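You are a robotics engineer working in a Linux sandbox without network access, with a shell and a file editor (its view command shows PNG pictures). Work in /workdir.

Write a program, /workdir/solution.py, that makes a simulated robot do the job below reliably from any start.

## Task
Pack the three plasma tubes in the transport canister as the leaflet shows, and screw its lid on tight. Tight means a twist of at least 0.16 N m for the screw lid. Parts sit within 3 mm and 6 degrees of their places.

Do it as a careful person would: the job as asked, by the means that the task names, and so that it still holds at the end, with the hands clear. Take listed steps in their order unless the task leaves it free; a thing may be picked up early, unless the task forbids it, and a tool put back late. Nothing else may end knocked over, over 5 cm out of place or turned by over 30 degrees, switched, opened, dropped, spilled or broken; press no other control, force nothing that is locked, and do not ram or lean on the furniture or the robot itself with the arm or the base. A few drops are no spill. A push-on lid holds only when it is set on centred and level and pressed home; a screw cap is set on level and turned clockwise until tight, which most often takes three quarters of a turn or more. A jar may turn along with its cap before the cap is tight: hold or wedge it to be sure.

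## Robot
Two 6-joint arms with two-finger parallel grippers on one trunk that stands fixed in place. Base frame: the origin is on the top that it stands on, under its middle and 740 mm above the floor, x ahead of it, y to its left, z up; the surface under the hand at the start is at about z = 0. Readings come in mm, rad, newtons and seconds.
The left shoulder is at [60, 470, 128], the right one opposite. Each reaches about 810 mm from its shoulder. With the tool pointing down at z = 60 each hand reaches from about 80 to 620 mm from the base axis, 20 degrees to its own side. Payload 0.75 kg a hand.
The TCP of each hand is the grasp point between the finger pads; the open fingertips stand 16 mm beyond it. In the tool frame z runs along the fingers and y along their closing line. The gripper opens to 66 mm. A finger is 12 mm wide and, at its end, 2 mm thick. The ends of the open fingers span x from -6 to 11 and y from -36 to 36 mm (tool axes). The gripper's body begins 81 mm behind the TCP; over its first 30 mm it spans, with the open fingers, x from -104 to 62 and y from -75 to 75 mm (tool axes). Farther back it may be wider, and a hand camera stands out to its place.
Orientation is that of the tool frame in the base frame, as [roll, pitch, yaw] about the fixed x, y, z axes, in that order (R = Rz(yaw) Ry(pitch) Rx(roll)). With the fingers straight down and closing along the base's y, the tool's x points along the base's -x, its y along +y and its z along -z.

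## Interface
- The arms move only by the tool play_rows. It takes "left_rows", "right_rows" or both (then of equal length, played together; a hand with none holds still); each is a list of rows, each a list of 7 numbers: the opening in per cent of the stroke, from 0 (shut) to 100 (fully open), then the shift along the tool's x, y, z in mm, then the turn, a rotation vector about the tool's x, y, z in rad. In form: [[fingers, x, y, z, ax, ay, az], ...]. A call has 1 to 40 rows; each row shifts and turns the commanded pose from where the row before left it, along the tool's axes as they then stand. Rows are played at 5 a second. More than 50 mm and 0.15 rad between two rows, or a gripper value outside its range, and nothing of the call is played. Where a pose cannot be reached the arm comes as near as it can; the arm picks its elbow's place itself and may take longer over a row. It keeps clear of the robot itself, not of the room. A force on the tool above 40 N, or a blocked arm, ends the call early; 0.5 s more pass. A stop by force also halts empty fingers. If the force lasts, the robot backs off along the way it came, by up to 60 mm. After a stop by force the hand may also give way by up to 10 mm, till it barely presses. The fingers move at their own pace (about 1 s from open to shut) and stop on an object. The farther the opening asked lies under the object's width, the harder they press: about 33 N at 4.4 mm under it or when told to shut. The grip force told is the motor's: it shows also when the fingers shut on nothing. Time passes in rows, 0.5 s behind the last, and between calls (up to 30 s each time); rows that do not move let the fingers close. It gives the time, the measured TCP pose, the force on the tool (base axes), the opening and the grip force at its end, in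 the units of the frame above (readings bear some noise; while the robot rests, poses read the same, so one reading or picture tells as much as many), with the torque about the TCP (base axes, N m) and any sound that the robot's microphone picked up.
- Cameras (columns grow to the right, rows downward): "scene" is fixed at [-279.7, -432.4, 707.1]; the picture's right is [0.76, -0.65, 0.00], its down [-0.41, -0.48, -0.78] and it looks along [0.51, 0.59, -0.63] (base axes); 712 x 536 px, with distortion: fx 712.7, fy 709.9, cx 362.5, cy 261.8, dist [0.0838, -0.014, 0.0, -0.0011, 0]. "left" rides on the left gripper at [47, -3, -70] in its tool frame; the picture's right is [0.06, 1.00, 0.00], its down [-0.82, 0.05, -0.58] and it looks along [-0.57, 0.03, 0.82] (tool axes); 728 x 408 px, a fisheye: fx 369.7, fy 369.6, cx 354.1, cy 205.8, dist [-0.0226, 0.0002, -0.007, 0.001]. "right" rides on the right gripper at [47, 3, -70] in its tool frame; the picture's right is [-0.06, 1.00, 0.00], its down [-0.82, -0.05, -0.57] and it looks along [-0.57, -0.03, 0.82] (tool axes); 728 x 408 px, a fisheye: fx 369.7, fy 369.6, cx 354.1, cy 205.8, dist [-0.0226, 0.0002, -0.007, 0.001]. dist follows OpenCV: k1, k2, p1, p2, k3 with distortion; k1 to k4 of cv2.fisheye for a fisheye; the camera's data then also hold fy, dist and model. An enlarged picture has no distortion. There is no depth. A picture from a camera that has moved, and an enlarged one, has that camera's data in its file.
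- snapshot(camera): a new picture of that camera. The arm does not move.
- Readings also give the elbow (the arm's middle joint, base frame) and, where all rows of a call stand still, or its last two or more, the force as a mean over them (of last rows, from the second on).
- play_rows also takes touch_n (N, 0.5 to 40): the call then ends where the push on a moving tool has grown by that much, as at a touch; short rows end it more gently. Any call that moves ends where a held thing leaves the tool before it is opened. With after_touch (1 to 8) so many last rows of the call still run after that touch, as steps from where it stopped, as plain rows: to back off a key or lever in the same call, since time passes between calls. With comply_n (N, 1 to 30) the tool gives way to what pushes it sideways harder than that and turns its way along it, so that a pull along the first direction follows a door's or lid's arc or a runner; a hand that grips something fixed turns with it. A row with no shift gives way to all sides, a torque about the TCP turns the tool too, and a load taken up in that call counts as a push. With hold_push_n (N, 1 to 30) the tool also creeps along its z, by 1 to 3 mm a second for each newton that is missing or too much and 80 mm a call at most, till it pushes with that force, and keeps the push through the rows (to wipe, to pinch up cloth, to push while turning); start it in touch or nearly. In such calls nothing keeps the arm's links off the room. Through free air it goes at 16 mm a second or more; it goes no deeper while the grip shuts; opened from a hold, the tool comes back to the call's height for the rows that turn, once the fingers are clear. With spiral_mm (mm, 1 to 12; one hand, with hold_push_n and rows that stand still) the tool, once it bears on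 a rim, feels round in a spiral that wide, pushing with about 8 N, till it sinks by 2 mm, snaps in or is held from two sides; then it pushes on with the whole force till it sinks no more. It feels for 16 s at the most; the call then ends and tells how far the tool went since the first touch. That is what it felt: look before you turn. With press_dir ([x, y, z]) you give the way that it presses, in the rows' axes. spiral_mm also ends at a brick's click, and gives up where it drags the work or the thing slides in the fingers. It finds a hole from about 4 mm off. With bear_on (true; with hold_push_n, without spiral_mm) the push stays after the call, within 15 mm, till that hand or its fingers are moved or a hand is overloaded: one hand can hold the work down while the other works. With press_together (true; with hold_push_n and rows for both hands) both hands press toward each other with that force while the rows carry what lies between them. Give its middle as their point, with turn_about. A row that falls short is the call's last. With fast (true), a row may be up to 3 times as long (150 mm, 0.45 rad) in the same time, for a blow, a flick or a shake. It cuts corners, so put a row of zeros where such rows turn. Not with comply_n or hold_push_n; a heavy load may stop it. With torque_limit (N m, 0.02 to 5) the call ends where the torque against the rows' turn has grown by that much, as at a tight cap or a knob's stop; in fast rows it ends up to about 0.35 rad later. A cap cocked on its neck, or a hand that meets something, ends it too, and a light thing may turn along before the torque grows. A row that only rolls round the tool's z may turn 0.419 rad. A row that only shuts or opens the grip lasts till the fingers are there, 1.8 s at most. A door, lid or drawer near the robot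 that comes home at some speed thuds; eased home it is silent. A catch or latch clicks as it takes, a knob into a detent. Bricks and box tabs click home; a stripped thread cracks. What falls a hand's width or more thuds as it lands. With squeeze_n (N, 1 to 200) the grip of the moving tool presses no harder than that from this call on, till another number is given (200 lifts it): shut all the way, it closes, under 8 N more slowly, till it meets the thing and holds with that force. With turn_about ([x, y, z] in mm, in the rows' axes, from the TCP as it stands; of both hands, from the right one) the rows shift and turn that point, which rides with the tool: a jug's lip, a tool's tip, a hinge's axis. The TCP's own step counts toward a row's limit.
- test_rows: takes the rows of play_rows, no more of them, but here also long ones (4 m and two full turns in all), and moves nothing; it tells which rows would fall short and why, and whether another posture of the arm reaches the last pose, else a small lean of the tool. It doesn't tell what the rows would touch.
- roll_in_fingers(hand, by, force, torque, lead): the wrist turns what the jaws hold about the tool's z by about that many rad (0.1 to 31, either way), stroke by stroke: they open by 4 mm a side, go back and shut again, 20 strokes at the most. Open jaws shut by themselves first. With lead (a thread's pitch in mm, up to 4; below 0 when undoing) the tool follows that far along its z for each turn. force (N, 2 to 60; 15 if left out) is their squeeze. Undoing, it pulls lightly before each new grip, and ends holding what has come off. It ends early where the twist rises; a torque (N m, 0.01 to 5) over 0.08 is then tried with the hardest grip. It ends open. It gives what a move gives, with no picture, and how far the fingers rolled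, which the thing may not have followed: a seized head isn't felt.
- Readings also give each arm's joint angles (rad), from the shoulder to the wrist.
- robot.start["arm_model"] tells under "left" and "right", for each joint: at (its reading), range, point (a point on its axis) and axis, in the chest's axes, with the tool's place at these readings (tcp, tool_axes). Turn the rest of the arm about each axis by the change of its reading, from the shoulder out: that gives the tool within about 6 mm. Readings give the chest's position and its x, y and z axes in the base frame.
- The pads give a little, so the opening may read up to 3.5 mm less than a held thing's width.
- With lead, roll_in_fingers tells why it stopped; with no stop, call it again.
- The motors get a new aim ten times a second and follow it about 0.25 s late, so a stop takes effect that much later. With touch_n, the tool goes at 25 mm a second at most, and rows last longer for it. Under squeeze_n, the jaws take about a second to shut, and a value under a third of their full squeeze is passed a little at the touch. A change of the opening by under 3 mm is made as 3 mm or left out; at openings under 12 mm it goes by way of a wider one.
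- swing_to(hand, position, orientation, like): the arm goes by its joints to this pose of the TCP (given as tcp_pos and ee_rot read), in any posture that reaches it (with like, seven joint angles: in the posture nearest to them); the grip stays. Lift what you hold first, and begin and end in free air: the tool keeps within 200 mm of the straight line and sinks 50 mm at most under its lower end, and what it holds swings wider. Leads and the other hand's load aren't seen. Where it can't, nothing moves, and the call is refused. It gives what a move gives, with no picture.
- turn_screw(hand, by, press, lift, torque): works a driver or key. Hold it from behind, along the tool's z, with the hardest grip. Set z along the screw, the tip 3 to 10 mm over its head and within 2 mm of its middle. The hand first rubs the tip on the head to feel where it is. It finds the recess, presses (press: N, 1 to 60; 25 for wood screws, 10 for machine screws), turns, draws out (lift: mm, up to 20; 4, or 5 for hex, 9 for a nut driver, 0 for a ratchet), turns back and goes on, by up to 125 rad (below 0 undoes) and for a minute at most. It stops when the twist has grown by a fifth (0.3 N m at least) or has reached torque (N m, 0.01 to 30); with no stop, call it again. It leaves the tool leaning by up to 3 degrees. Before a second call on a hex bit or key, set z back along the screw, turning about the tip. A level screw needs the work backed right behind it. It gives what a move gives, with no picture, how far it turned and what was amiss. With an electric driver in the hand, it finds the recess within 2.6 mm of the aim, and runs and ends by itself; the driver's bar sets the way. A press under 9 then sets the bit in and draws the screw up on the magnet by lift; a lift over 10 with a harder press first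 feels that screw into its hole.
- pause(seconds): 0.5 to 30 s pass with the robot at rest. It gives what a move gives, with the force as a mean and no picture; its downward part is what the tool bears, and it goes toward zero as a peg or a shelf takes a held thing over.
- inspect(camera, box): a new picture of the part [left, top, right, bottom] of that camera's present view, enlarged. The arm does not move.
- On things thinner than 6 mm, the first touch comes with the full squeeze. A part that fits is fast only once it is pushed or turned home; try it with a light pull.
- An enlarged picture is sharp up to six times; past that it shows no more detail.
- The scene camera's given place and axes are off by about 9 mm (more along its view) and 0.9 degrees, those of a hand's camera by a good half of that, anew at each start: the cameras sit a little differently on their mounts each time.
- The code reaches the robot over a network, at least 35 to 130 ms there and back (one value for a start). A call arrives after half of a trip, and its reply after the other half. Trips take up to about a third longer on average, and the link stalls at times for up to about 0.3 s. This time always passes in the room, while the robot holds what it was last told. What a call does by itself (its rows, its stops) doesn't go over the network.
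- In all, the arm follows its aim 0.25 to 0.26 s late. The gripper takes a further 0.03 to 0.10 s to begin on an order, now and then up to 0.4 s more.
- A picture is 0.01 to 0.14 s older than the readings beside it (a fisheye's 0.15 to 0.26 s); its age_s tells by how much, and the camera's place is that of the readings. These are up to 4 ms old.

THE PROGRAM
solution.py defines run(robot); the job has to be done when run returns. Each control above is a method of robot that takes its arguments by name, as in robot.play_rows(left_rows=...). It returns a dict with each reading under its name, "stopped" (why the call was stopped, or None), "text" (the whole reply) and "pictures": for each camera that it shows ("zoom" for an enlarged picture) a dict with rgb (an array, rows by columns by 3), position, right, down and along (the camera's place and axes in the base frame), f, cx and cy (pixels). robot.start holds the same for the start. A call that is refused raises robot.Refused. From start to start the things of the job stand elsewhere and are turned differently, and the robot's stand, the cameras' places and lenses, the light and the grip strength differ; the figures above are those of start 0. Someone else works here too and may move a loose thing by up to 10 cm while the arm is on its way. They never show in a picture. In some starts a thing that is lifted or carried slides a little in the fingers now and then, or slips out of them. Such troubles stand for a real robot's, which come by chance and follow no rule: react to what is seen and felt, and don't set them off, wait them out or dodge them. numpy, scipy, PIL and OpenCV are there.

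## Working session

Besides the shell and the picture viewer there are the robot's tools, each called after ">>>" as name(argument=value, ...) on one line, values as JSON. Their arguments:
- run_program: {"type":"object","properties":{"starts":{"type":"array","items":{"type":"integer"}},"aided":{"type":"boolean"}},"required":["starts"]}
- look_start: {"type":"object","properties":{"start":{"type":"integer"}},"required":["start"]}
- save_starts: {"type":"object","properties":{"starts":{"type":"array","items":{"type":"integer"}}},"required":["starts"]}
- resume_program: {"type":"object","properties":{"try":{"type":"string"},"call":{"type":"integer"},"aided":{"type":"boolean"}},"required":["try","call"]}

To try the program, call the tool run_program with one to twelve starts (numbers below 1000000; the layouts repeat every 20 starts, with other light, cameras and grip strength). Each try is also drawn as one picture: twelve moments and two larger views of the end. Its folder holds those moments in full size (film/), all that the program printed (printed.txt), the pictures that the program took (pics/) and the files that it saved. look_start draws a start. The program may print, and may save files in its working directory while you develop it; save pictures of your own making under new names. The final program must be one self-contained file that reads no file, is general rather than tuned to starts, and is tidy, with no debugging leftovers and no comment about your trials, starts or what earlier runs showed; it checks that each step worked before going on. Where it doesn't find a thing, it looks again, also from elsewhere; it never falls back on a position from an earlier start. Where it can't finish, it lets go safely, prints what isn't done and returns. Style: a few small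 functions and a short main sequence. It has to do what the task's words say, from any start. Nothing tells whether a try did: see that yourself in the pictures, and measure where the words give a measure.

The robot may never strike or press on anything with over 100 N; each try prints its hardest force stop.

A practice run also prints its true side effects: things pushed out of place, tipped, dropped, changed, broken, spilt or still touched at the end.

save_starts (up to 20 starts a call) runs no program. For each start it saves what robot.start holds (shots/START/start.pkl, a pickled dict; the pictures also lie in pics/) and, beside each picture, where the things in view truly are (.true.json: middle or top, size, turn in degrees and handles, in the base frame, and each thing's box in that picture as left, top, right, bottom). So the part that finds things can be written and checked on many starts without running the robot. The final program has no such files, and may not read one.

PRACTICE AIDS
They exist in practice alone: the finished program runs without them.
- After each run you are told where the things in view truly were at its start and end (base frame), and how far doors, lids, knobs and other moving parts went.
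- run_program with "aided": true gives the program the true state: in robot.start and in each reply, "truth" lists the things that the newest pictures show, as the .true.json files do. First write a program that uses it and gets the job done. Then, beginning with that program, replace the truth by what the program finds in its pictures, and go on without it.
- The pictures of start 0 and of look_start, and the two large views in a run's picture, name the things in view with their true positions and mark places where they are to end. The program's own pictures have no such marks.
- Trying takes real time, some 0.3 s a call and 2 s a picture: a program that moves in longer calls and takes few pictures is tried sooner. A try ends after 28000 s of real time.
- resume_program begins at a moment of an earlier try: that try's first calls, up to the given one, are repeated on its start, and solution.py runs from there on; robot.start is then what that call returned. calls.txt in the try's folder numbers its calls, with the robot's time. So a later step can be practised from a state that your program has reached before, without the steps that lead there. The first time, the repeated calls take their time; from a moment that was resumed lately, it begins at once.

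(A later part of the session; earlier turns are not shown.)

View /workdir/tmp/sc8.png

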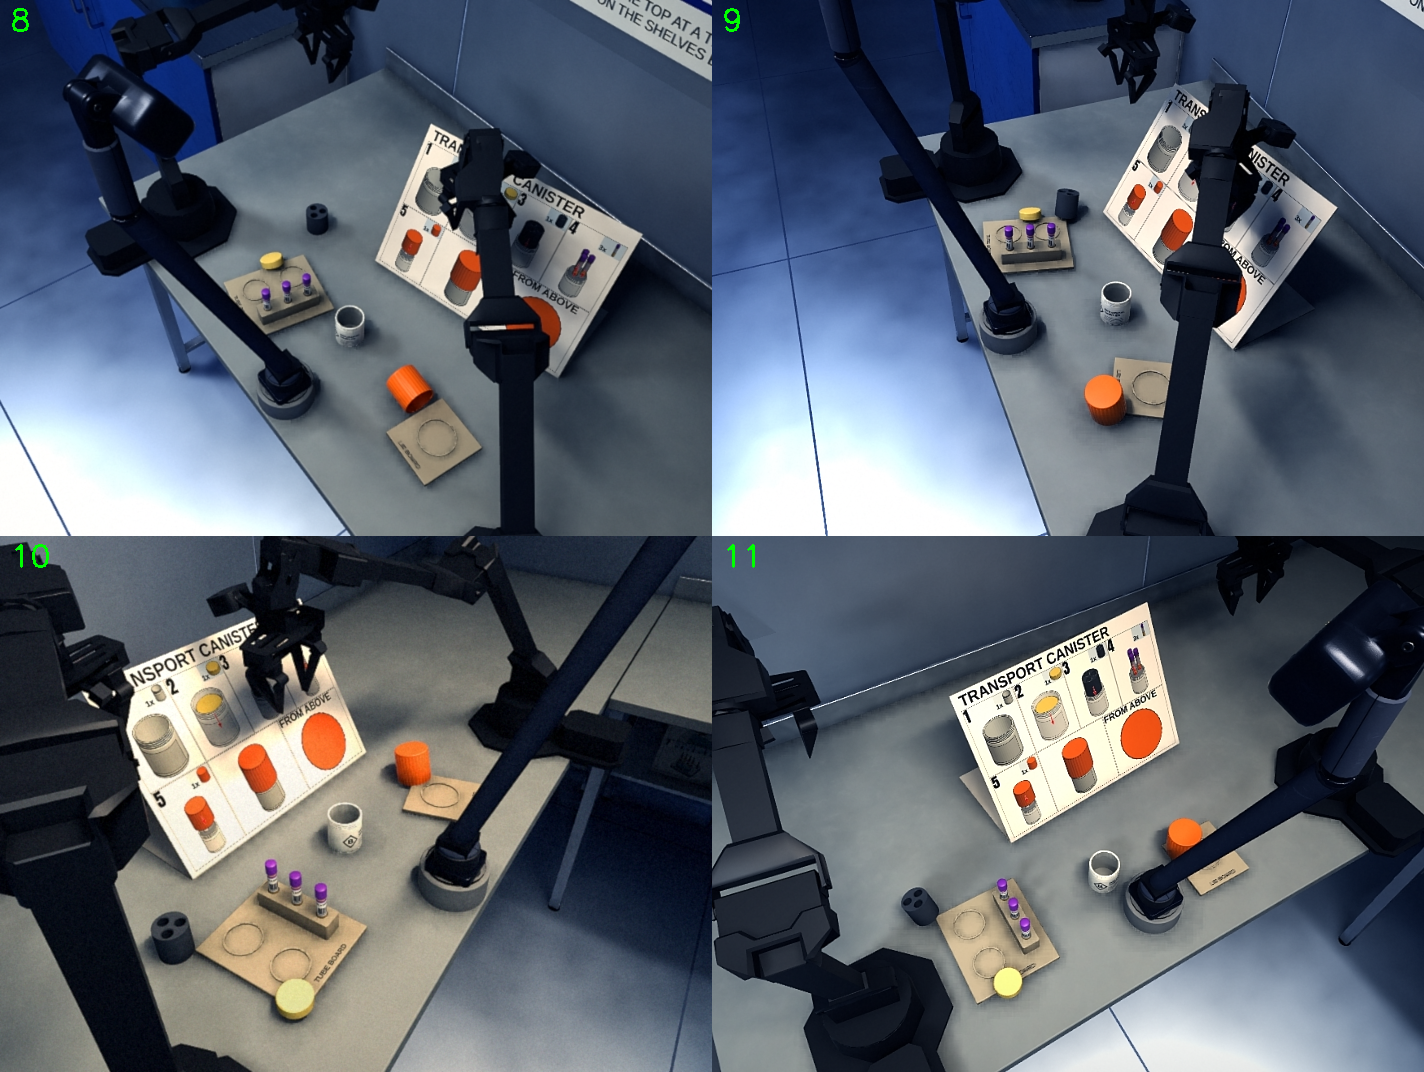

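View /workdir/tmp/sc12.png

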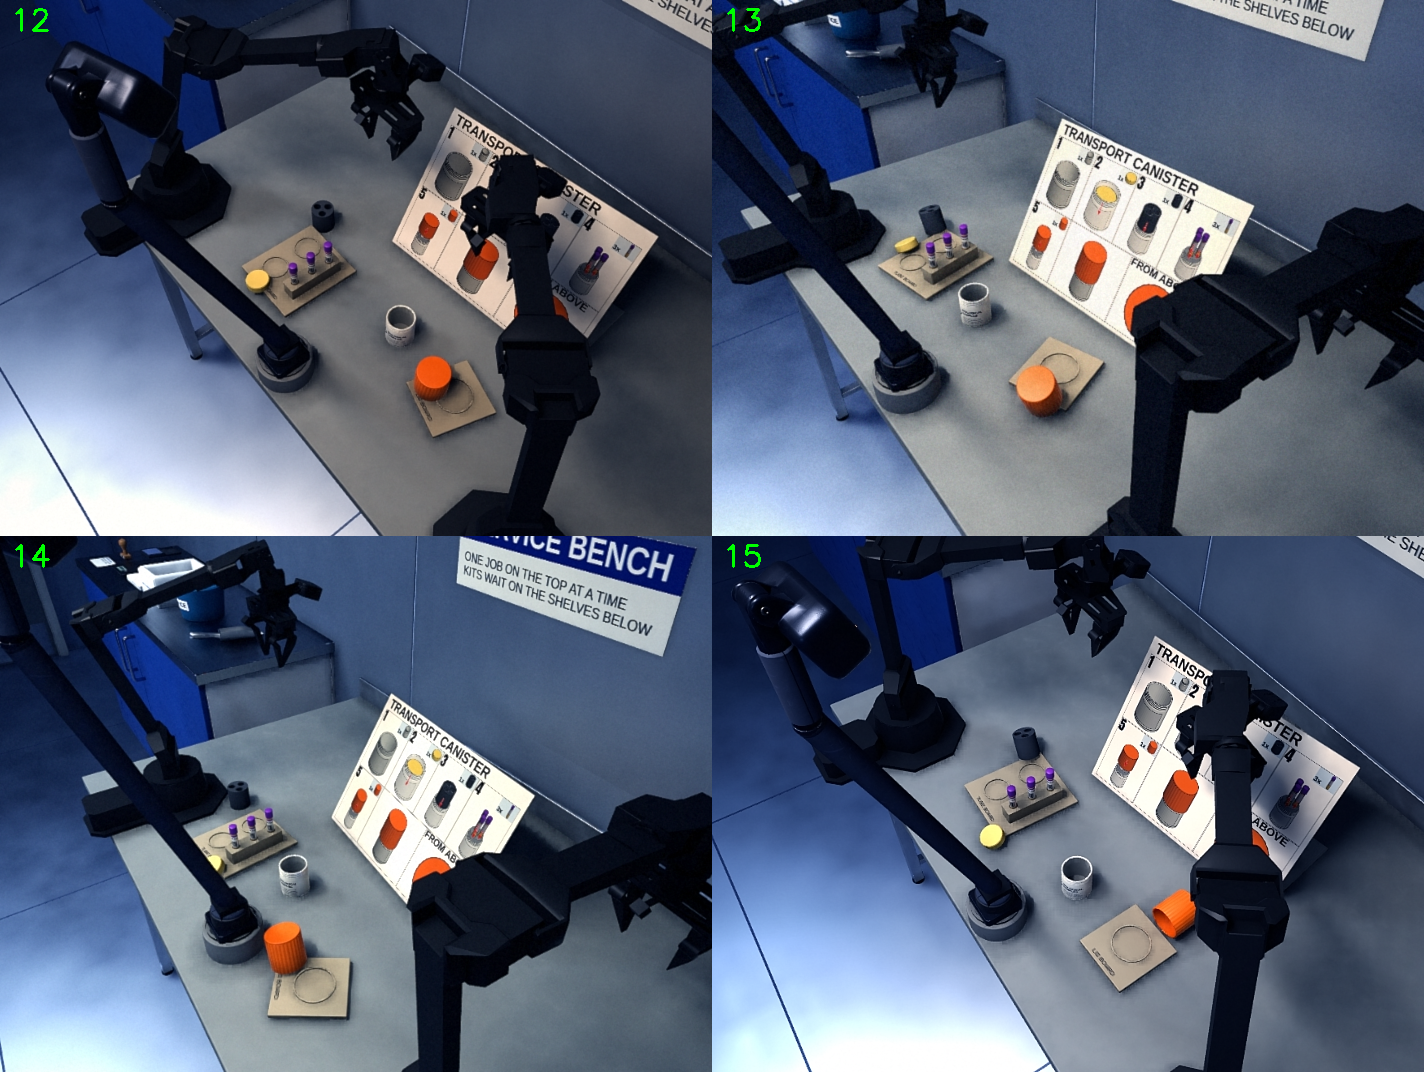

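View /workdir/tmp/sc16.png

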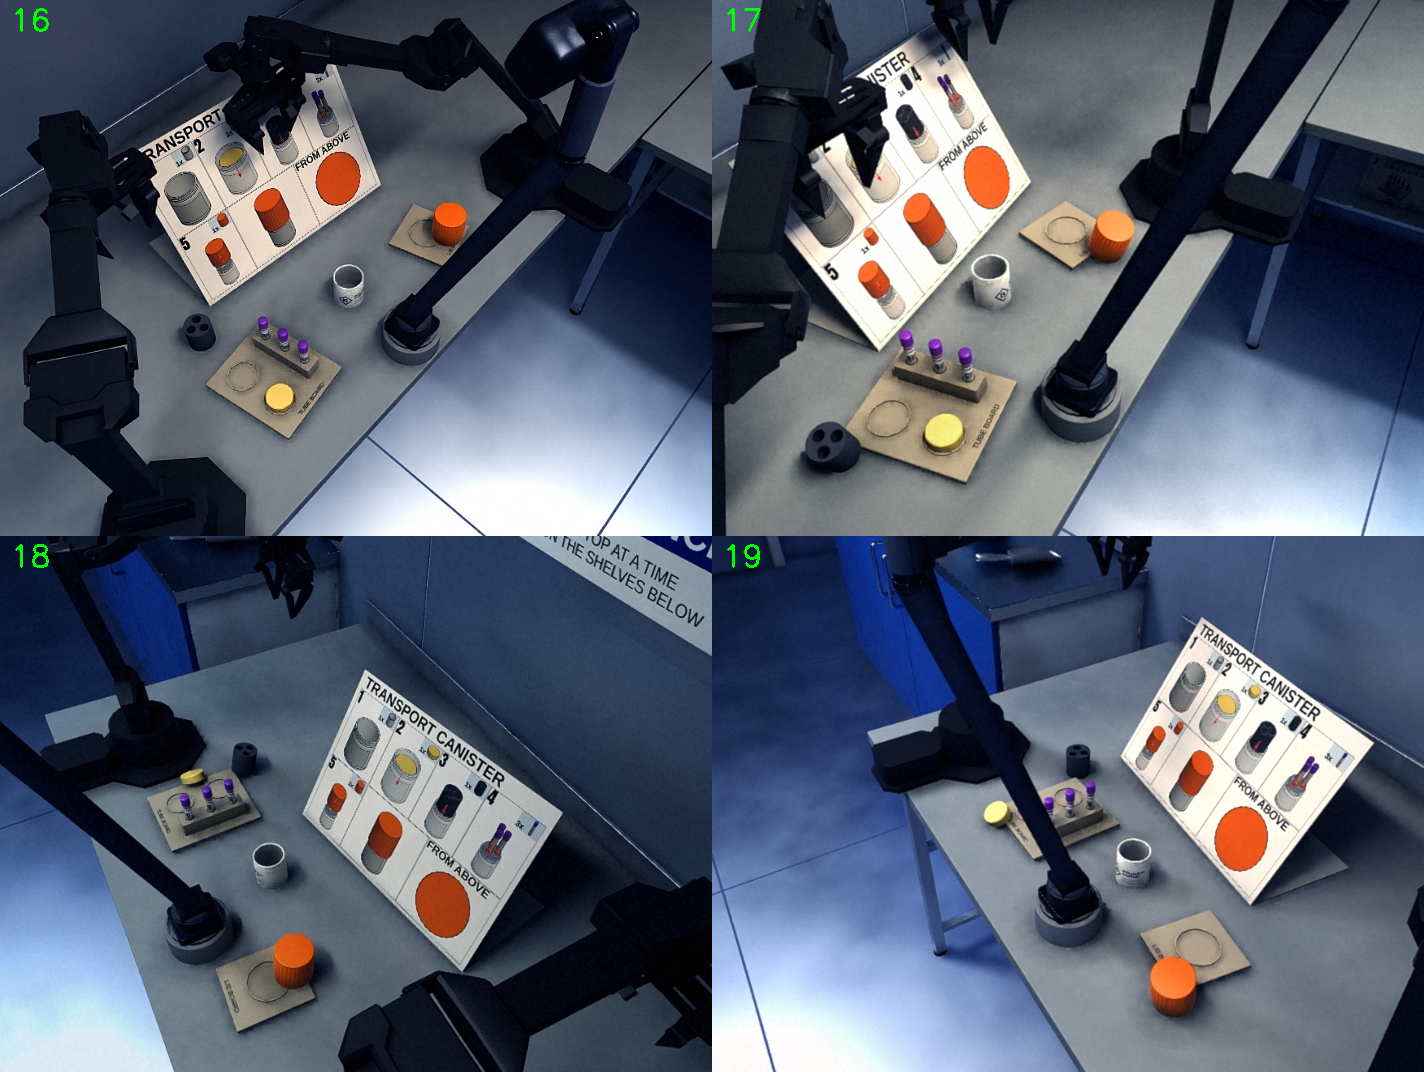

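```bash
cd /workdir; cat > solution.py <<'EOF'
import numpy as np, cv2
def save(n,p): cv2.imwrite(n+'.png', p['rgb'][:,:,::-1])
def run(robot):
    print([m for m in dir(robot) if not m.startswith('_')])
    print(robot.start.get('truth'))
    r=robot.inspect(camera='scene', box=[290,120,580,440])
    print(r['text']); print({k:(v if k!='rgb' else v.shape) for k,v in r['pictures']['zoom'].items()})
    save('leaf',r['pictures']['zoom'])
    r=robot.inspect(camera='scene', box=[140,190,320,350])
    save('board',r['pictures']['zoom'])
    r=robot.inspect(camera='scene', box=[235,295,305,360])
    save('can',r['pictures']['zoom'])
    r=robot.play_rows(left_rows=[[100,0,0,-5,0,0,0]])
    print(r['text']); print(r.keys()); print(r['pictures'].keys())
    r=robot.snapshot(camera='left')
    print(r['text']); print(r.keys())
    r=robot.test_rows(left_rows=[[100,0,0,-500,0,0,0]])
    print(r['text']); print(r.keys())
EOF
```

```text
(no output)
```

>>> run_program(starts=[18], aided=true)

```text
start 18: the program ran to its end; ended at 2 s after 6 calls; force stops 0; side effects: none; picture: runs/002_start18/film.png
truly, at the start (base frame, mm): transport canister middle [146.0, 54.0, 31.0], turned -119.0 degrees; absorbent pad middle [106.0, 338.0, 17.0], turned -115.0 degrees; foam insert middle [208.0, 324.0, 30.0], turned -13.0 degrees; plasma tube middle [63.0, 220.0, 51.0], turned -90.0 degrees; plasma tube middle [103.0, 220.0, 51.0], turned -90.0 degrees; plasma tube middle [143.0, 220.0, 51.0], turned -90.0 degrees; screw lid middle [103.0, -133.0, 41.0], turned -116.0 degrees; tube board middle [98.0, 260.0, 19.0], turned -90.0 degrees
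truly, at the end (base frame, mm): transport canister middle [146.0, 54.0, 31.0], turned -119.0 degrees; absorbent pad middle [106.0, 338.0, 17.0], turned -115.0 degrees; foam insert middle [208.0, 324.0, 30.0], turned -13.0 degrees; plasma tube middle [63.0, 220.0, 51.0], turned -90.0 degrees; plasma tube middle [103.0, 220.0, 51.0], turned -90.0 degrees; plasma tube middle [143.0, 220.0, 51.0], turned -90.0 degrees; screw lid middle [103.0, -133.0, 41.0], turned -116.0 degrees; tube board middle [98.0, 260.0, 19.0], turned -90.0 degrees
ube', 'centre': [63.0, 220.0, 51.0], 'size': [16.0, 16.0, 81.0], 'yaw': -90.0, 'tilt': 0, 'foot_top_z': [10.0, 91.0]}, {'name': 'plasma tube', 'centre': [103.0, 220.0, 51.0], 'size': [16.0, 16.0, 81.0], 'yaw': -90.0, 'tilt': 0, 'foot_top_z': [10.0, 91.0]}, {'name': 'plasma tube', 'centre': [143.0, 220.0, 51.0], 'size': [16.0, 16.0, 81.0], 'yaw': -90.0, 'tilt': 0, 'foot_top_z': [10.0, 91.0]}, {'name': 'screw lid', 'centre': [103.0, -133.0, 41.0], 'size': [60.0, 60.0, 59.0], 'yaw': -116.0, 'tilt': 6, 'foot_top_z': [8.0, 74.0]}, {'name': 'tube board', 'centre': [98.0, 260.0, 19.0], 'size': [150.0, 170.0, 38.0], 'yaw': -90.0, 'tilt': 0, 'foot_top_z': [0.0, 38.0]}]
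1.69 times; it has an f, cx and cy of its own
{'position': array([ -56.9, -621.7,  922.5]), 'right': array([ 0.8779, -0.4789,  0.    ]), 'down': array([-0.3494, -0.6404, -0.6839]), 'along': array([ 0.3276,  0.6004, -0.7295]), 'f': 1114.4, 'cx': 234.9, 'cy': 238.9, 'age_s': 0.104, 'rgb': (539, 712, 3)}
time_s: 1.3
left_tcp_pos: [350.0, 388.0, 304.9]
left_ee_rot: [3.138, -0.01, -3.142]
left_ft_force: [-7.3, 1.1, -8.1]
left_wrist_torque: [0.02, -0.28, 0.03]
left_finger_gap: 65.9
left_grasp_force: 0.0
left_joint angles: [0.276, -0.157, 0.0, 1.489, 0.0, 1.82, 0.274]
left_elbow: [72.0, 467.1, 434.0]
right_tcp_pos: [396.2, -469.9, 205.0]
right_ee_rot: [-3.14, -0.009, -3.138]
right_ft_force: [1.9, -0.5, 2.0]
right_wrist_torque: [0.0, 0.34, 0.01]
right_finger_gap: 65.9
right_grasp_force: 0.0
right_joint angles: [0.002, -0.068, 0.0, 1.728, -0.002, 1.491, -0.002]
right_elbow: [99.0, -470.2, 431.0]
left joints allow a turn about the tool's z of: [3.316, -2.793]
chest position: [-0.1, -0.0, 127.9]
chest axes: [[1.0, 0.0, 0.0], [0.0, 1.0, 0.0], [0.0, 0.0, 1.0]]
dict_keys(['stopped', 'text', 'time_s', 'left_tcp_pos', 'left_ee_rot', 'left_ft_force', 'left_wrist_torque', 'left_finger_gap', 'left_grasp_force', 'left_joint angles', 'left_elbow', 'right_tcp_pos', 'right_ee_rot', 'right_ft_force', 'right_wrist_torque', 'right_finger_gap', 'right_grasp_force', 'right_joint angles', 'right_elbow', "left joints allow a turn about the tool's z of", 'chest position', 'chest axes', 'truth', 'pictures'])
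dict_keys([])
taken
dict_keys(['stopped', 'text', 'taken', 'truth', 'pictures'])
left hand would fall short: row 1 (row 1: joint 5 at its end (1 is at the shoulder); short by 407.0 mm and 0.0 rad; no clear posture reaches the last pose from here)
dict_keys(['stopped', 'text', 'left hand would fall short', 'truth', 'pictures'])
```

```bash
cd /workdir; ls -R runs/002_start18 | head -50; head -c 900 runs/002_start18/printed.txt; cat runs/002_start18/calls.txt
```

```text
runs/002_start18:
board.png
calls.txt
can.png
film
film.png
leaf.png
pics
printed.txt
solution.py

runs/002_start18/film:
00_0s.png
01_0s.png
02_0s.png
03_0s.png
04_0s.png
05_0s.png
06_2s.png
07_2s.png
08_2s.png
09_2s.png
10_2s.png
11_2s.png

runs/002_start18/pics:
000_left.json
000_left.png
000_right.json
000_right.png
000_scene.json
000_scene.png
001_zoom.json
001_zoom.png
002_zoom.json
002_zoom.png
003_zoom.json
003_zoom.png
005_left.json
005_left.png
['Refused', 'start']
[{'name': 'transport canister', 'centre': [146.0, 54.0, 31.0], 'size': [53.0, 53.0, 62.0], 'yaw': -119.0, 'tilt': 0, 'foot_top_z': [0.0, 62.0]}, {'name': 'absorbent pad', 'centre': [106.0, 338.0, 17.0], 'size': [45.0, 45.0, 16.0], 'yaw': -115.0, 'tilt': 30, 'foot_top_z': [-4.0, 39.0]}, {'name': 'foam insert', 'centre': [208.0, 324.0, 30.0], 'size': [45.0, 45.0, 50.0], 'yaw': -13.0, 'tilt': 14, 'foot_top_z': [-1.0, 60.0]}, {'name': 'plasma tube', 'centre': [63.0, 220.0, 51.0], 'size': [16.0, 16.0, 81.0], 'yaw': -90.0, 'tilt': 0, 'foot_top_z': [10.0, 91.0]}, {'name': 'plasma tube', 'centre': [103.0, 220.0, 51.0], 'size': [16.0, 16.0, 81.0], 'yaw': -90.0, 'tilt': 0, 'foot_top_z': [10.0, 91.0]}, {'name': 'plasma tube', 'centre': [143.0, 220.0, 51.0], 'size': [16.0, 16.0, 81.0], 'yaw': -90.0, 'tilt': 0, 'foot_top_z': [10.0, 91.0]}, {'name':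 'screw lid', 'centre': [103.0, 1 0.1 s inspect
2 0.2 s inspect
3 0.4 s inspect
4 1.3 s play_rows
5 1.4 s snapshot
6 1.5 s test_rows
```

View /workdir/runs/002_start18/leaf.png

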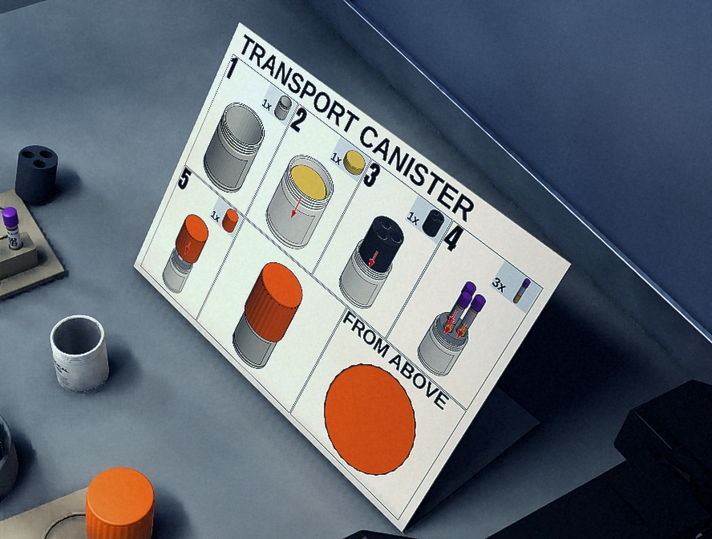

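View /workdir/runs/002_start18/board.png

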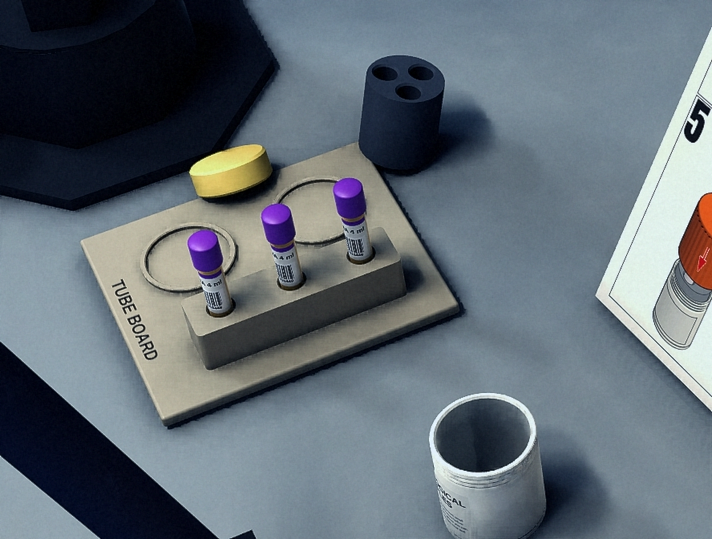

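View /workdir/runs/002_start18/can.png

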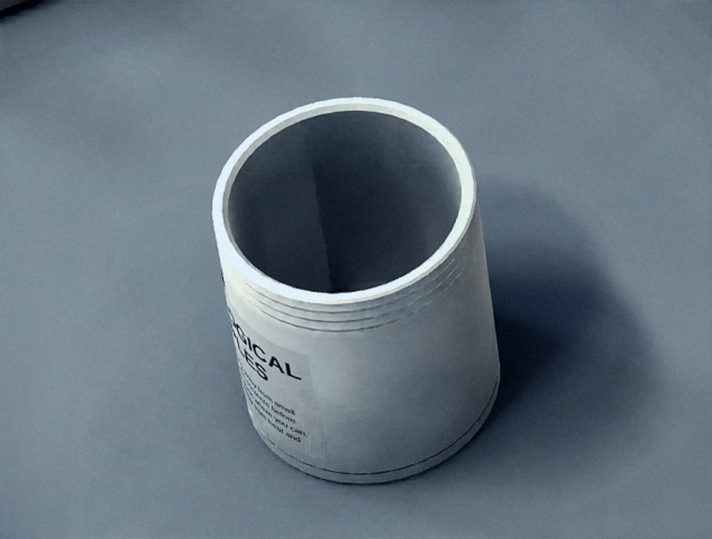

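>>> look_start(start=14)

```text
time_s: 0.0
left_tcp_pos: [302.0, 400.0, 317.7]
left_ee_rot: [3.138, -0.007, -3.142]
left_ft_force: [0.4, -0.3, 0.3]
left_wrist_torque: [-0.01, 0.01, 0.02]
left_finger_gap: 66.0
left_grasp_force: 0.0
left_joint angles: [0.283, -0.309, 0.0, 1.59, -0.002, 1.868, 0.279]
left_elbow: [27.1, 479.9, 432.0]
right_tcp_pos: [396.1, -470.2, 205.0]
right_ee_rot: [-3.14, -0.008, -3.14]
right_ft_force: [0.2, -0.4, -0.6]
right_wrist_torque: [-0.01, -0.03, 0.0]
right_finger_gap: 66.0
right_grasp_force: 0.1
right_joint angles: [0.0, -0.068, 0.0, 1.728, -0.002, 1.491, -0.003]
right_elbow: [98.9, -469.9, 431.0]
chest position: [0.1, -0.1, 128.1]
chest axes: [[1.0, 0.0, 0.0], [0.0, 1.0, 0.0], [0.0, 0.0, 1.0]]
pictures: runs/003_start14/pics/000_scene.png, runs/003_start14/pics/000_right.png, runs/003_start14/pics/000_left.png
```

```bash
cd /workdir; cat > solution.py <<'EOF'
import numpy as np, cv2
def save(n,p): cv2.imwrite(n+'.png', p['rgb'][:,:,::-1])
def run(robot):
    ims=[]
    for b in ([370,160,450,240],[420,200,530,300],[310,250,420,350],[210,360,330,480]):
        r=robot.inspect(camera='scene', box=b)
        ims.append(cv2.resize(r['pictures']['zoom']['rgb'][:,:,::-1],(712,536)))
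    cv2.imwrite('all.png',np.vstack([np.hstack(ims[:2]),np.hstack(ims[2:])]))
EOF
```

```text
(no output)
```

>>> run_program(starts=[14])

```text
start 14: the program ran to its end; ended at 0 s after 4 calls; force stops 0; side effects: none; picture: runs/004_start14/film.png
truly, at the start (base frame, mm): transport canister middle [146.0, 59.0, 31.0], turned -87.0 degrees; absorbent pad middle [33.0, 186.0, 17.0], turned 175.0 degrees; foam insert middle [168.0, 372.0, 25.0], turned -3.0 degrees; plasma tube middle [87.0, 193.0, 51.0], turned -84.0 degrees; plasma tube middle [127.0, 197.0, 51.0], turned -84.0 degrees; plasma tube middle [167.0, 201.0, 51.0], turned -84.0 degrees; screw lid middle [54.0, -89.0, 37.0], turned -166.0 degrees; tube board middle [118.0, 236.0, 19.0], turned -84.0 degrees
truly, at the end (base frame, mm): transport canister middle [146.0, 59.0, 31.0], turned -87.0 degrees; absorbent pad middle [33.0, 186.0, 17.0], turned 175.0 degrees; foam insert middle [168.0, 372.0, 25.0], turned -3.0 degrees; plasma tube middle [87.0, 193.0, 51.0], turned -84.0 degrees; plasma tube middle [127.0, 197.0, 51.0], turned -84.0 degrees; plasma tube middle [167.0, 201.0, 51.0], turned -84.0 degrees; screw lid middle [54.0, -89.0, 37.0], turned -166.0 degrees; tube board middle [118.0, 236.0, 19.0], turned -84.0 degrees
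```

View /workdir/runs/004_start14/all.png

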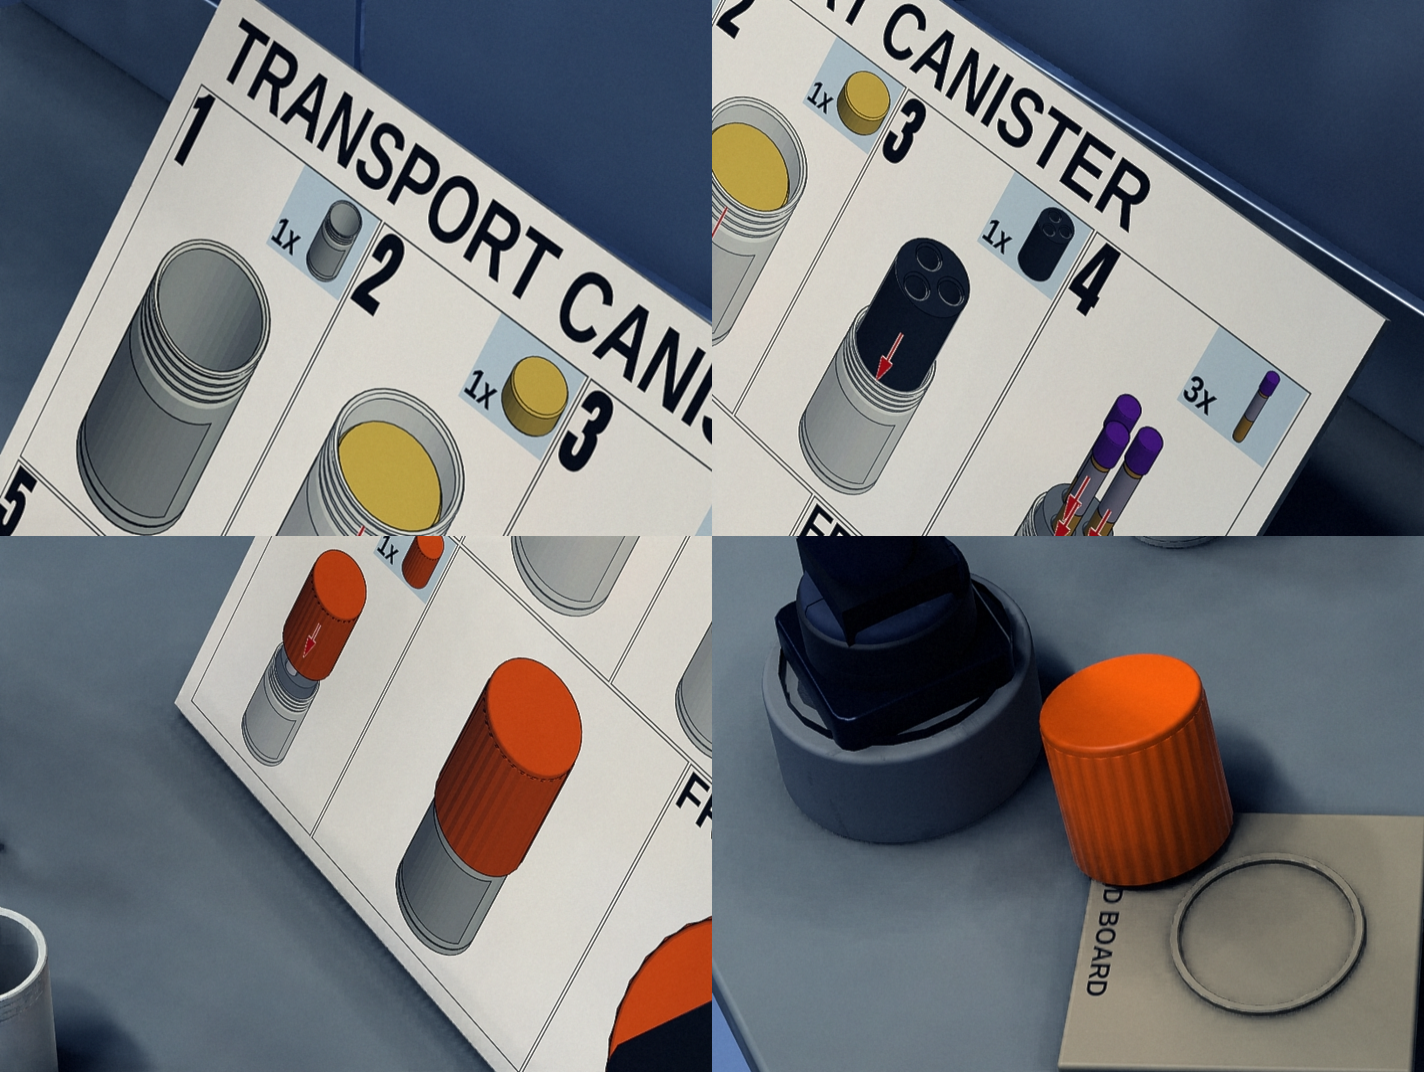

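```bash
mkdir -p /workdir/dev; cd /workdir; cat > dev/exp0.py <<'EOF'
import numpy as np, cv2, pickle
from scipy.spatial.transform import Rotation as Rot
np.set_printoptions(precision=2, suppress=True, linewidth=200)
LOG=[]
def pose(r,h): return np.array(r[h+'_tcp_pos']), Rot.from_euler('xyz',r[h+'_ee_rot']).as_matrix()
DOWN=np.diag([-1.,1,-1])
def down(yaw): return Rot.from_euler('z',yaw,degrees=True).as_matrix()@DOWN
class A:
    def __init__(s,robot,h):
        s.r=robot; s.h=h; s.last=robot.start; s.p,s.R=pose(robot.start,h); s.g=100
    def go(s,p,R,step=25,hold=0,**kw):
        p=np.array(p,float)
        rv=Rot.from_matrix(s.R.T@R).as_rotvec(); d=p-s.p
        n=int(max(1,np.ceil(np.linalg.norm(d)/step),np.ceil(np.linalg.norm(rv)/0.12)))
        rows=[];Rc=s.R
        for i in range(n):
            rows.append([s.g,*(Rc.T@d/n),*(rv/n)]); Rc=Rc@Rot.from_rotvec(rv/n).as_matrix()
        rows+= [[s.g,0,0,0,0,0,0]]*hold
        s.last=s.r.play_rows(**{s.h+'_rows':[[float(x) for x in r] for r in rows]},**kw)
        s.p,s.R=p,R
        q,Q=pose(s.last,s.h)
        print(s.h,'cmd',p,'err',q-p,'rot',np.degrees(Rot.from_matrix(Q@R.T).as_rotvec()),'F',s.last[s.h+'_ft_force'],'q',s.last[s.h+'_joint angles'],s.last['stopped'])
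        return s.last
    def shot(s,tag,cam=None,box=None):
        cam=cam or s.h
        r=s.r.snapshot(camera=cam) if box is None else s.r.inspect(camera=cam,box=box)
        pic=list(r['pictures'].values())[0]
        LOG.append(dict(tag=tag,cam=cam,box=box,pic=pic,read={k:v for k,v in s.last.items() if k!='pictures'},truth=r.get('truth')))
        return pic
EOF
cat dev/exp0.py > solution.py; cat >> solution.py <<'EOF'
def run(robot):
    T={t['name']:np.array(t['centre']) for t in robot.start['truth']}
    L=A(robot,'left'); Rr=A(robot,'right')
    for i in range(3): L.go(L.p,L.R)
    can=T['transport canister']
    L.go([200,250,220],down(0))
    for i in range(2): L.go(L.p,L.R)
    L.go([can[0],can[1],150],down(0)); robot.pause(seconds=1)
    L.shot('can'); L.shot('can',box=[260,10,460,160]); L.shot('sc','scene')
    L.shot('sc','scene',[200,150,400,350])
    for ax in range(3):
        for sg in (1,-1):
            for i in range(6):
                d=np.zeros(3); d[ax]=sg*1.5
                L.go(L.p+d,L.R)
    L.go([can[0],can[1],110],down(0)); robot.pause(seconds=1)
    L.shot('can'); L.shot('can',box=[160,0,560,300])
    for g in (70,40,0,100):
        L.g=g; L.go(L.p,L.R,hold=5); print(L.last['left_finger_gap']); L.shot('g%d'%g)
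    f=T['foam insert']
    L.go([can[0],can[1],180],down(0))
    L.go([f[0],f[1],140],down(0)); robot.pause(seconds=1)
    L.shot('foam'); L.shot('foam',box=[260,10,460,160])
    L.shot('sc','scene',[160,100,360,300])
    pickle.dump(LOG,open('log.pkl','wb'))
EOF
```

```text
(no output)
```

>>> run_program(starts=[18], aided=true)

```text
start 18: the program ran to its end; ended at 60 s after 66 calls; force stops 0; side effects: none; picture: runs/005_start18/film.png
truly, at the start (base frame, mm): transport canister middle [146.0, 54.0, 31.0], turned -119.0 degrees; absorbent pad middle [106.0, 338.0, 17.0], turned -115.0 degrees; foam insert middle [208.0, 324.0, 30.0], turned -13.0 degrees; plasma tube middle [63.0, 220.0, 51.0], turned -90.0 degrees; plasma tube middle [103.0, 220.0, 51.0], turned -90.0 degrees; plasma tube middle [143.0, 220.0, 51.0], turned -90.0 degrees; screw lid middle [103.0, -133.0, 41.0], turned -116.0 degrees; tube board middle [98.0, 260.0, 19.0], turned -90.0 degrees
truly, at the end (base frame, mm): transport canister middle [196.0, -25.0, 31.0], turned -122.0 degrees; absorbent pad middle [106.0, 338.0, 17.0], turned -115.0 degrees; foam insert middle [208.0, 324.0, 30.0], turned -13.0 degrees; plasma tube middle [63.0, 220.0, 51.0], turned -90.0 degrees; plasma tube middle [103.0, 220.0, 51.0], turned -90.0 degrees; plasma tube middle [143.0, 220.0, 51.0], turned -90.0 degrees; screw lid middle [103.0, -133.0, 41.0], turned -116.0 degrees; tube board middle [98.0, 260.0, 19.0], turned -90.0 degrees; canister leaflet middle [384.0, -32.0, 133.0], turned -80.0 degrees
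.37] None
left cmd [146.   54.  154.5] err [ 0.8  3.  -7.1] rot [ 1.12 -0.4  -0.03] F [-0.9, 8.6, -4.7] q [1.368, 0.246, 0.0, 1.517, -0.01, 1.396, 1.37] None
left cmd [146.  54. 156.] err [ 1.   2.2 -5.6] rot [ 1.01 -0.4  -0.02] F [-1.3, 9.3, -5.1] q [1.368, 0.246, 0.0, 1.506, -0.01, 1.405, 1.37] None
left cmd [146.   54.  157.5] err [ 1.   2.1 -6.8] rot [ 1.01 -0.52 -0.02] F [-0.5, 7.9, -4.5] q [1.368, 0.246, 0.0, 1.506, -0.01, 1.405, 1.37] None
left cmd [146.  54. 159.] err [ 1.2  1.7 -6.8] rot [ 1.01 -0.52 -0.02] F [-1.3, 8.7, -4.3] q [1.368, 0.246, 0.0, 1.501, -0.01, 1.41, 1.37] None
left cmd [146.   54.  157.5] err [ 1.2  1.5 -5. ] rot [ 1.01 -0.52 -0.02] F [-2.5, 9.0, -3.7] q [1.368, 0.246, 0.0, 1.499, -0.01, 1.41, 1.37] None
left cmd [146.  54. 156.] err [ 1.2  1.3 -3.3] rot [ 0.89 -0.52 -0.02] F [-1.1, 10.0, -3.2] q [1.368, 0.246, 0.0, 1.499, -0.01, 1.41, 1.37] None
left cmd [146.   54.  154.5] err [ 1.1  0.8 -1.7] rot [ 0.72 -0.52 -0.03] F [-0.8, 5.2, 0.2] q [1.368, 0.246, 0.0, 1.497, -0.01, 1.408, 1.37] None
left cmd [146.  54. 153.] err [ 1.3 -0.6 -0.2] rot [ 0.43 -0.63 -0.03] F [1.1, -1.7, 3.6] q [1.368, 0.246, 0.0, 1.497, -0.01, 1.401, 1.37] None
left cmd [146.   54.  151.5] err [ 1.4 -0.5 -0.7] rot [ 0.32 -0.63 -0.02] F [1.9, -5.0, 4.8] q [1.368, 0.248, 0.0, 1.504, -0.01, 1.395, 1.37] None
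left cmd [146.  54. 150.] err [ 1.5 -0.3 -0.1] rot [ 0.32 -0.63 -0.02] F [1.0, -2.1, 4.1] q [1.368, 0.248, 0.0, 1.508, -0.01, 1.391, 1.37] None
left cmd [146.  54. 110.] err [ 1.6 -0.6  2.6] rot [ 0.02 -0.69  0.02] F [0.7, -1.7, 4.7] q [1.368, 0.274, 0.0, 1.597, -0.01, 1.269, 1.37] None
left cmd [146.  54. 110.] err [1.5 0.  1.1] rot [ 0.09 -0.57  0.09] F [-0.4, 0.4, 3.2] q [1.368, 0.276, 0.0, 1.6, -0.01, 1.265, 1.372] None
46.0
left cmd [146.  54. 110.] err [ 1.4 -0.1 -0.3] rot [ 0.02 -0.69  0.09] F [1.4, -1.4, 4.3] q [1.368, 0.276, 0.0, 1.604, -0.01, 1.26, 1.374] None
26.1
left cmd [146.  54. 110.] err [ 1.3  0.4 -0.6] rot [ 0.09 -0.69  0.21] F [-0.6, 4.3, 0.9] q [1.368, 0.276, 0.0, 1.604, -0.01, 1.262, 1.375] None
0.0
left cmd [146.  54. 110.] err [ 1.2  0.5 -1.1] rot [ 0.21 -0.63  0.21] F [1.8, -2.0, 3.7] q [1.368, 0.276, 0.0, 1.606, -0.012, 1.26, 1.375] None
65.9
left cmd [146.  54. 180.] err [  0.7   0.7 -19.4] rot [ 2.1  -0.28  0.21] F [-0.8, 0.3, -7.5] q [1.37, 0.26, 0.0, 1.454, -0.01, 1.464, 1.375] None
left cmd [208. 324. 140.] err [-2.  -3.  -1.9] rot [ 0.49 -0.11 -0.03] F [6.2, -7.1, 3.3] q [0.803, -0.452, 0.0, 2.314, -0.007, 1.285, 0.803] None
```

```bash
cd /workdir; cut -c1-150 runs/005_start18/printed.txt | head -36; cat > dev/sheet.py <<'EOF'
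import pickle,sys,cv2,numpy as np
def sheet(ims,cols,w,out,labels=None):
    h=max(int(i.shape[0]*w/i.shape[1]) for i in ims)
    h=min(h,int(w*0.76))
    T=[]
    for k,i in enumerate(ims):
        s=min(w/i.shape[1],h/i.shape[0]); j=cv2.resize(i,None,fx=s,fy=s,interpolation=cv2.INTER_AREA)
        t=np.zeros((h,w,3),np.uint8); t[:j.shape[0],:j.shape[1]]=j[:h,:w]
        if labels: cv2.putText(t,str(labels[k]),(5,18),0,0.55,(0,255,0),1,cv2.LINE_AA)
        T.append(t)
    while len(T)%cols: T.append(np.zeros_like(T[0]))
    cv2.imwrite(out,np.vstack([np.hstack(T[i:i+cols]) for i in range(0,len(T),cols)]))
if __name__=='__main__':
    L=pickle.load(open(sys.argv[1],'rb'))
    idx=eval(sys.argv[2]) if len(sys.argv)>2 else range(len(L))
    cols=int(sys.argv[3]) if len(sys.argv)>3 else 3
    w=int(sys.argv[4]) if len(sys.argv)>4 else 480
    sheet([L[i]['pic']['rgb'][:,:,::-1] for i in idx],cols,w,'/workdir/tmp/s.png',[f"{i} {L[i]['tag']}" for i in idx])
EOF
python3 dev/sheet.py runs/005_start18/log.pkl
```

```text
left cmd [350.9 387.9 301.8] err [-0.1 -0.2  0. ] rot [-0.11  0.    0.  ] F [0.2, -0.8, -0.2] q [0.276, -0.157, 0.0, 1.499, 0.0, 1.81, 0.274] None
left cmd [350.9 387.9 301.8] err [ 0.  -0.1  0. ] rot [-0.11  0.    0.  ] F [1.2, -1.1, -0.2] q [0.276, -0.157, 0.0, 1.499, 0.0, 1.81, 0.274] None
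left cmd [350.9 387.9 301.8] err [ 0.  -0.1  0. ] rot [-0.11  0.    0.  ] F [-0.7, -0.8, 0.4] q [0.276, -0.157, 0.0, 1.499, 0.0, 1.81, 0.274] None
left cmd [200. 250. 220.] err [ 1.8  1.3 -1. ] rot [ 0.38 -0.11  0.09] F [4.8, -5.0, 4.8] q [0.998, -0.321, 0.0, 1.934, -0.005, 1.532, 1.0] None
left cmd [200. 250. 220.] err [ 1.2  0.7 -1.8] rot [ 0.38 -0.23  0.03] F [4.0, -4.5, 5.6] q [1.004, -0.321, 0.0, 1.937, -0.005, 1.529, 1.002] None
left cmd [200. 250. 220.] err [ 1.1  0.8 -1.9] rot [ 0.38 -0.17 -0.09] F [5.1, -4.9, 4.2] q [1.004, -0.321, 0.0, 1.937, -0.005, 1.529, 1.002] None
left cmd [146.  54. 150.] err [ 0.5  5.  -2.7] rot [ 0.61 -0.4   0.03] F [-2.2, 12.7, -3.1] q [1.368, 0.234, 0.0, 1.534, -0.009, 1.382, 1.37] None
left cmd [147.5  54.  150. ] err [-1.   3.4 -3.5] rot [ 0.61 -0.52  0.03] F [-2.0, 12.3, -4.1] q [1.368, 0.241, 0.0, 1.527, -0.009, 1.382, 1.37] None
left cmd [149.  54. 150.] err [-2.3  2.9 -3.3] rot [ 0.61 -0.52  0.03] F [-2.5, 12.0, -4.3] q [1.368, 0.241, 0.0, 1.525, -0.009, 1.382, 1.37] None
left cmd [150.5  54.  150. ] err [-2.1  2.3 -2.3] rot [ 0.38 -0.52  0.09] F [-2.9, 12.8, -3.6] q [1.365, 0.243, 0.0, 1.522, -0.009, 1.384, 1.367] None
left cmd [152.  54. 150.] err [-1.9  1.7 -3.2] rot [ 0.49 -0.52  0.09] F [-3.8, 13.4, -4.3] q [1.361, 0.246, 0.0, 1.518, -0.01, 1.384, 1.363] None
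left cmd [153.5  54.  150. ] err [-1.4  1.2 -2.8] rot [ 0.38 -0.52  0.04] F [-4.2, 12.7, -4.3] q [1.356, 0.25, 0.0, 1.515, -0.01, 1.384, 1.358] None
left cmd [155.  54. 150.] err [-1.6  1.1 -2.6] rot [ 0.38 -0.52  0.04] F [-3.2, 11.4, -2.9] q [1.354, 0.25, 0.0, 1.513, -0.01, 1.384, 1.356] None
left cmd [153.5  54.  150. ] err [ 0.   1.  -2.5] rot [ 0.38 -0.52  0.04] F [-1.9, 8.3, -2.8] q [1.354, 0.25, 0.0, 1.513, -0.01, 1.384, 1.356] None
left cmd [152.  54. 150.] err [ 1.2  0.9 -2.5] rot [ 0.38 -0.52  0.04] F [-1.4, 9.5, -2.3] q [1.354, 0.25, 0.0, 1.511, -0.01, 1.384, 1.356] None
left cmd [150.5  54.  150. ] err [ 1.6  1.  -2.6] rot [ 0.49 -0.52  0.04] F [-1.6, 8.0, -2.8] q [1.358, 0.25, 0.0, 1.511, -0.01, 1.386, 1.358] None
left cmd [149.  54. 150.] err [ 0.9  0.2 -2.5] rot [ 0.49 -0.52  0.04] F [-0.7, 7.9, -2.3] q [1.363, 0.25, 0.0, 1.511, -0.01, 1.388, 1.365] None
left cmd [147.5  54.  150. ] err [ 2.2  0.1 -2.4] rot [ 0.49 -0.52  0.04] F [0.3, 3.7, -0.8] q [1.363, 0.25, 0.0, 1.511, -0.01, 1.388, 1.365] None
left cmd [146.  54. 150.] err [ 2.  -0.3 -2.6] rot [ 0.49 -0.52  0.04] F [1.6, -3.3, 3.0] q [1.368, 0.25, 0.0, 1.511, -0.01, 1.388, 1.37] None
left cmd [146.   55.5 150. ] err [ 1.8 -1.  -3.3] rot [ 0.61 -0.46  0.03] F [3.4, -7.1, 4.1] q [1.368, 0.25, 0.0, 1.513, -0.01, 1.388, 1.37] None
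left cmd [146.  57. 150.] err [ 1.2 -0.6 -6.6] rot [ 1.07 -0.4   0.04] F [2.6, -10.2, 2.9] q [1.368, 0.25, 0.0, 1.524, -0.01, 1.384, 1.37] None
left cmd [146.   58.5 150. ] err [ 1.1 -1.8 -6.9] rot [ 1.07 -0.4   0.04] F [2.4, -10.6, 3.2] q [1.368, 0.25, 0.0, 1.525, -0.01, 1.384, 1.37] None
left cmd [146.  60. 150.] err [ 0.7 -1.1 -9.9] rot [ 1.41 -0.29 -0.03] F [1.0, -11.9, 3.3] q [1.368, 0.25, 0.0, 1.536, -0.01, 1.379, 1.37] None
left cmd [146.   61.5 150. ] err [  0.5  -1.6 -11.1] rot [ 1.58 -0.29 -0.03] F [2.8, -13.8, 1.9] q [1.368, 0.25, 0.0, 1.541, -0.01, 1.377, 1.37] None
left cmd [146.  63. 150.] err [  0.2  -1.6 -12.7] rot [ 1.92 -0.29  0.03] F [2.0, -14.8, 1.4] q [1.368, 0.248, 0.0, 1.55, -0.01, 1.375, 1.37] None
left cmd [146.   61.5 150. ] err [  0.2   0.  -12.7] rot [ 1.92 -0.29  0.03] F [1.8, -11.9, 0.3] q [1.368, 0.248, 0.0, 1.55, -0.01, 1.375, 1.37] None
left cmd [146.  60. 150.] err [  0.2   1.6 -12.6] rot [ 1.81 -0.29  0.03] F [0.1, 0.7, -4.5] q [1.368, 0.246, 0.0, 1.55, -0.01, 1.375, 1.37] None
left cmd [146.   58.5 150. ] err [  0.2   2.4 -11.6] rot [ 1.7  -0.34  0.04] F [0.0, 6.0, -4.8] q [1.368, 0.246, 0.0, 1.546, -0.01, 1.375, 1.37] None
left cmd [146.  57. 150.] err [ 0.7  2.6 -9.4] rot [ 1.41 -0.4  -0.02] F [-1.2, 6.8, -6.0] q [1.368, 0.246, 0.0, 1.541, -0.01, 1.377, 1.37] None
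left cmd [146.   55.5 150. ] err [ 1.1  2.  -6.4] rot [ 0.89 -0.52  0.04] F [-1.2, 10.1, -4.4] q [1.368, 0.246, 0.0, 1.529, -0.01, 1.381, 1.37] None
left cmd [146.  54. 150.] err [ 1.4  2.1 -3.8] rot [ 0.72 -0.52  0.04] F [-1.3, 11.5, -4.2] q [1.368, 0.246, 0.0, 1.522, -0.01, 1.384, 1.37] None
left cmd [146.   54.  151.5] err [ 1.3  1.9 -5. ] rot [ 0.72 -0.52  0.04] F [-0.9, 10.6, -4.7] q [1.368, 0.246, 0.0, 1.52, -0.01, 1.388, 1.37] None
left cmd [146.  54. 153.] err [ 1.1  2.4 -6. ] rot [ 0.89 -0.52  0.03] F [-0.7, 8.6, -4.6] q [1.368, 0.246, 0.0, 1.518, -0.01, 1.391, 1.37] None
left cmd [146.   54.  154.5] err [ 0.8  3.  -7.1] rot [ 1.12 -0.4  -0.03] F [-0.9, 8.6, -4.7] q [1.368, 0.246, 0.0, 1.517, -0.01, 1.396, 1.37] None
left cmd [146.  54. 156.] err [ 1.   2.2 -5.6] rot [ 1.01 -0.4  -0.02] F [-1.3, 9.3, -5.1] q [1.368, 0.246, 0.0, 1.506, -0.01, 1.405, 1.37] None
left cmd [146.   54.  157.5] err [ 1.   2.1 -6.8] rot [ 1.01 -0.52 -0.02] F [-0.5, 7.9, -4.5] q [1.368, 0.246, 0.0, 1.506, -0.01, 1.405, 1.37] None
```

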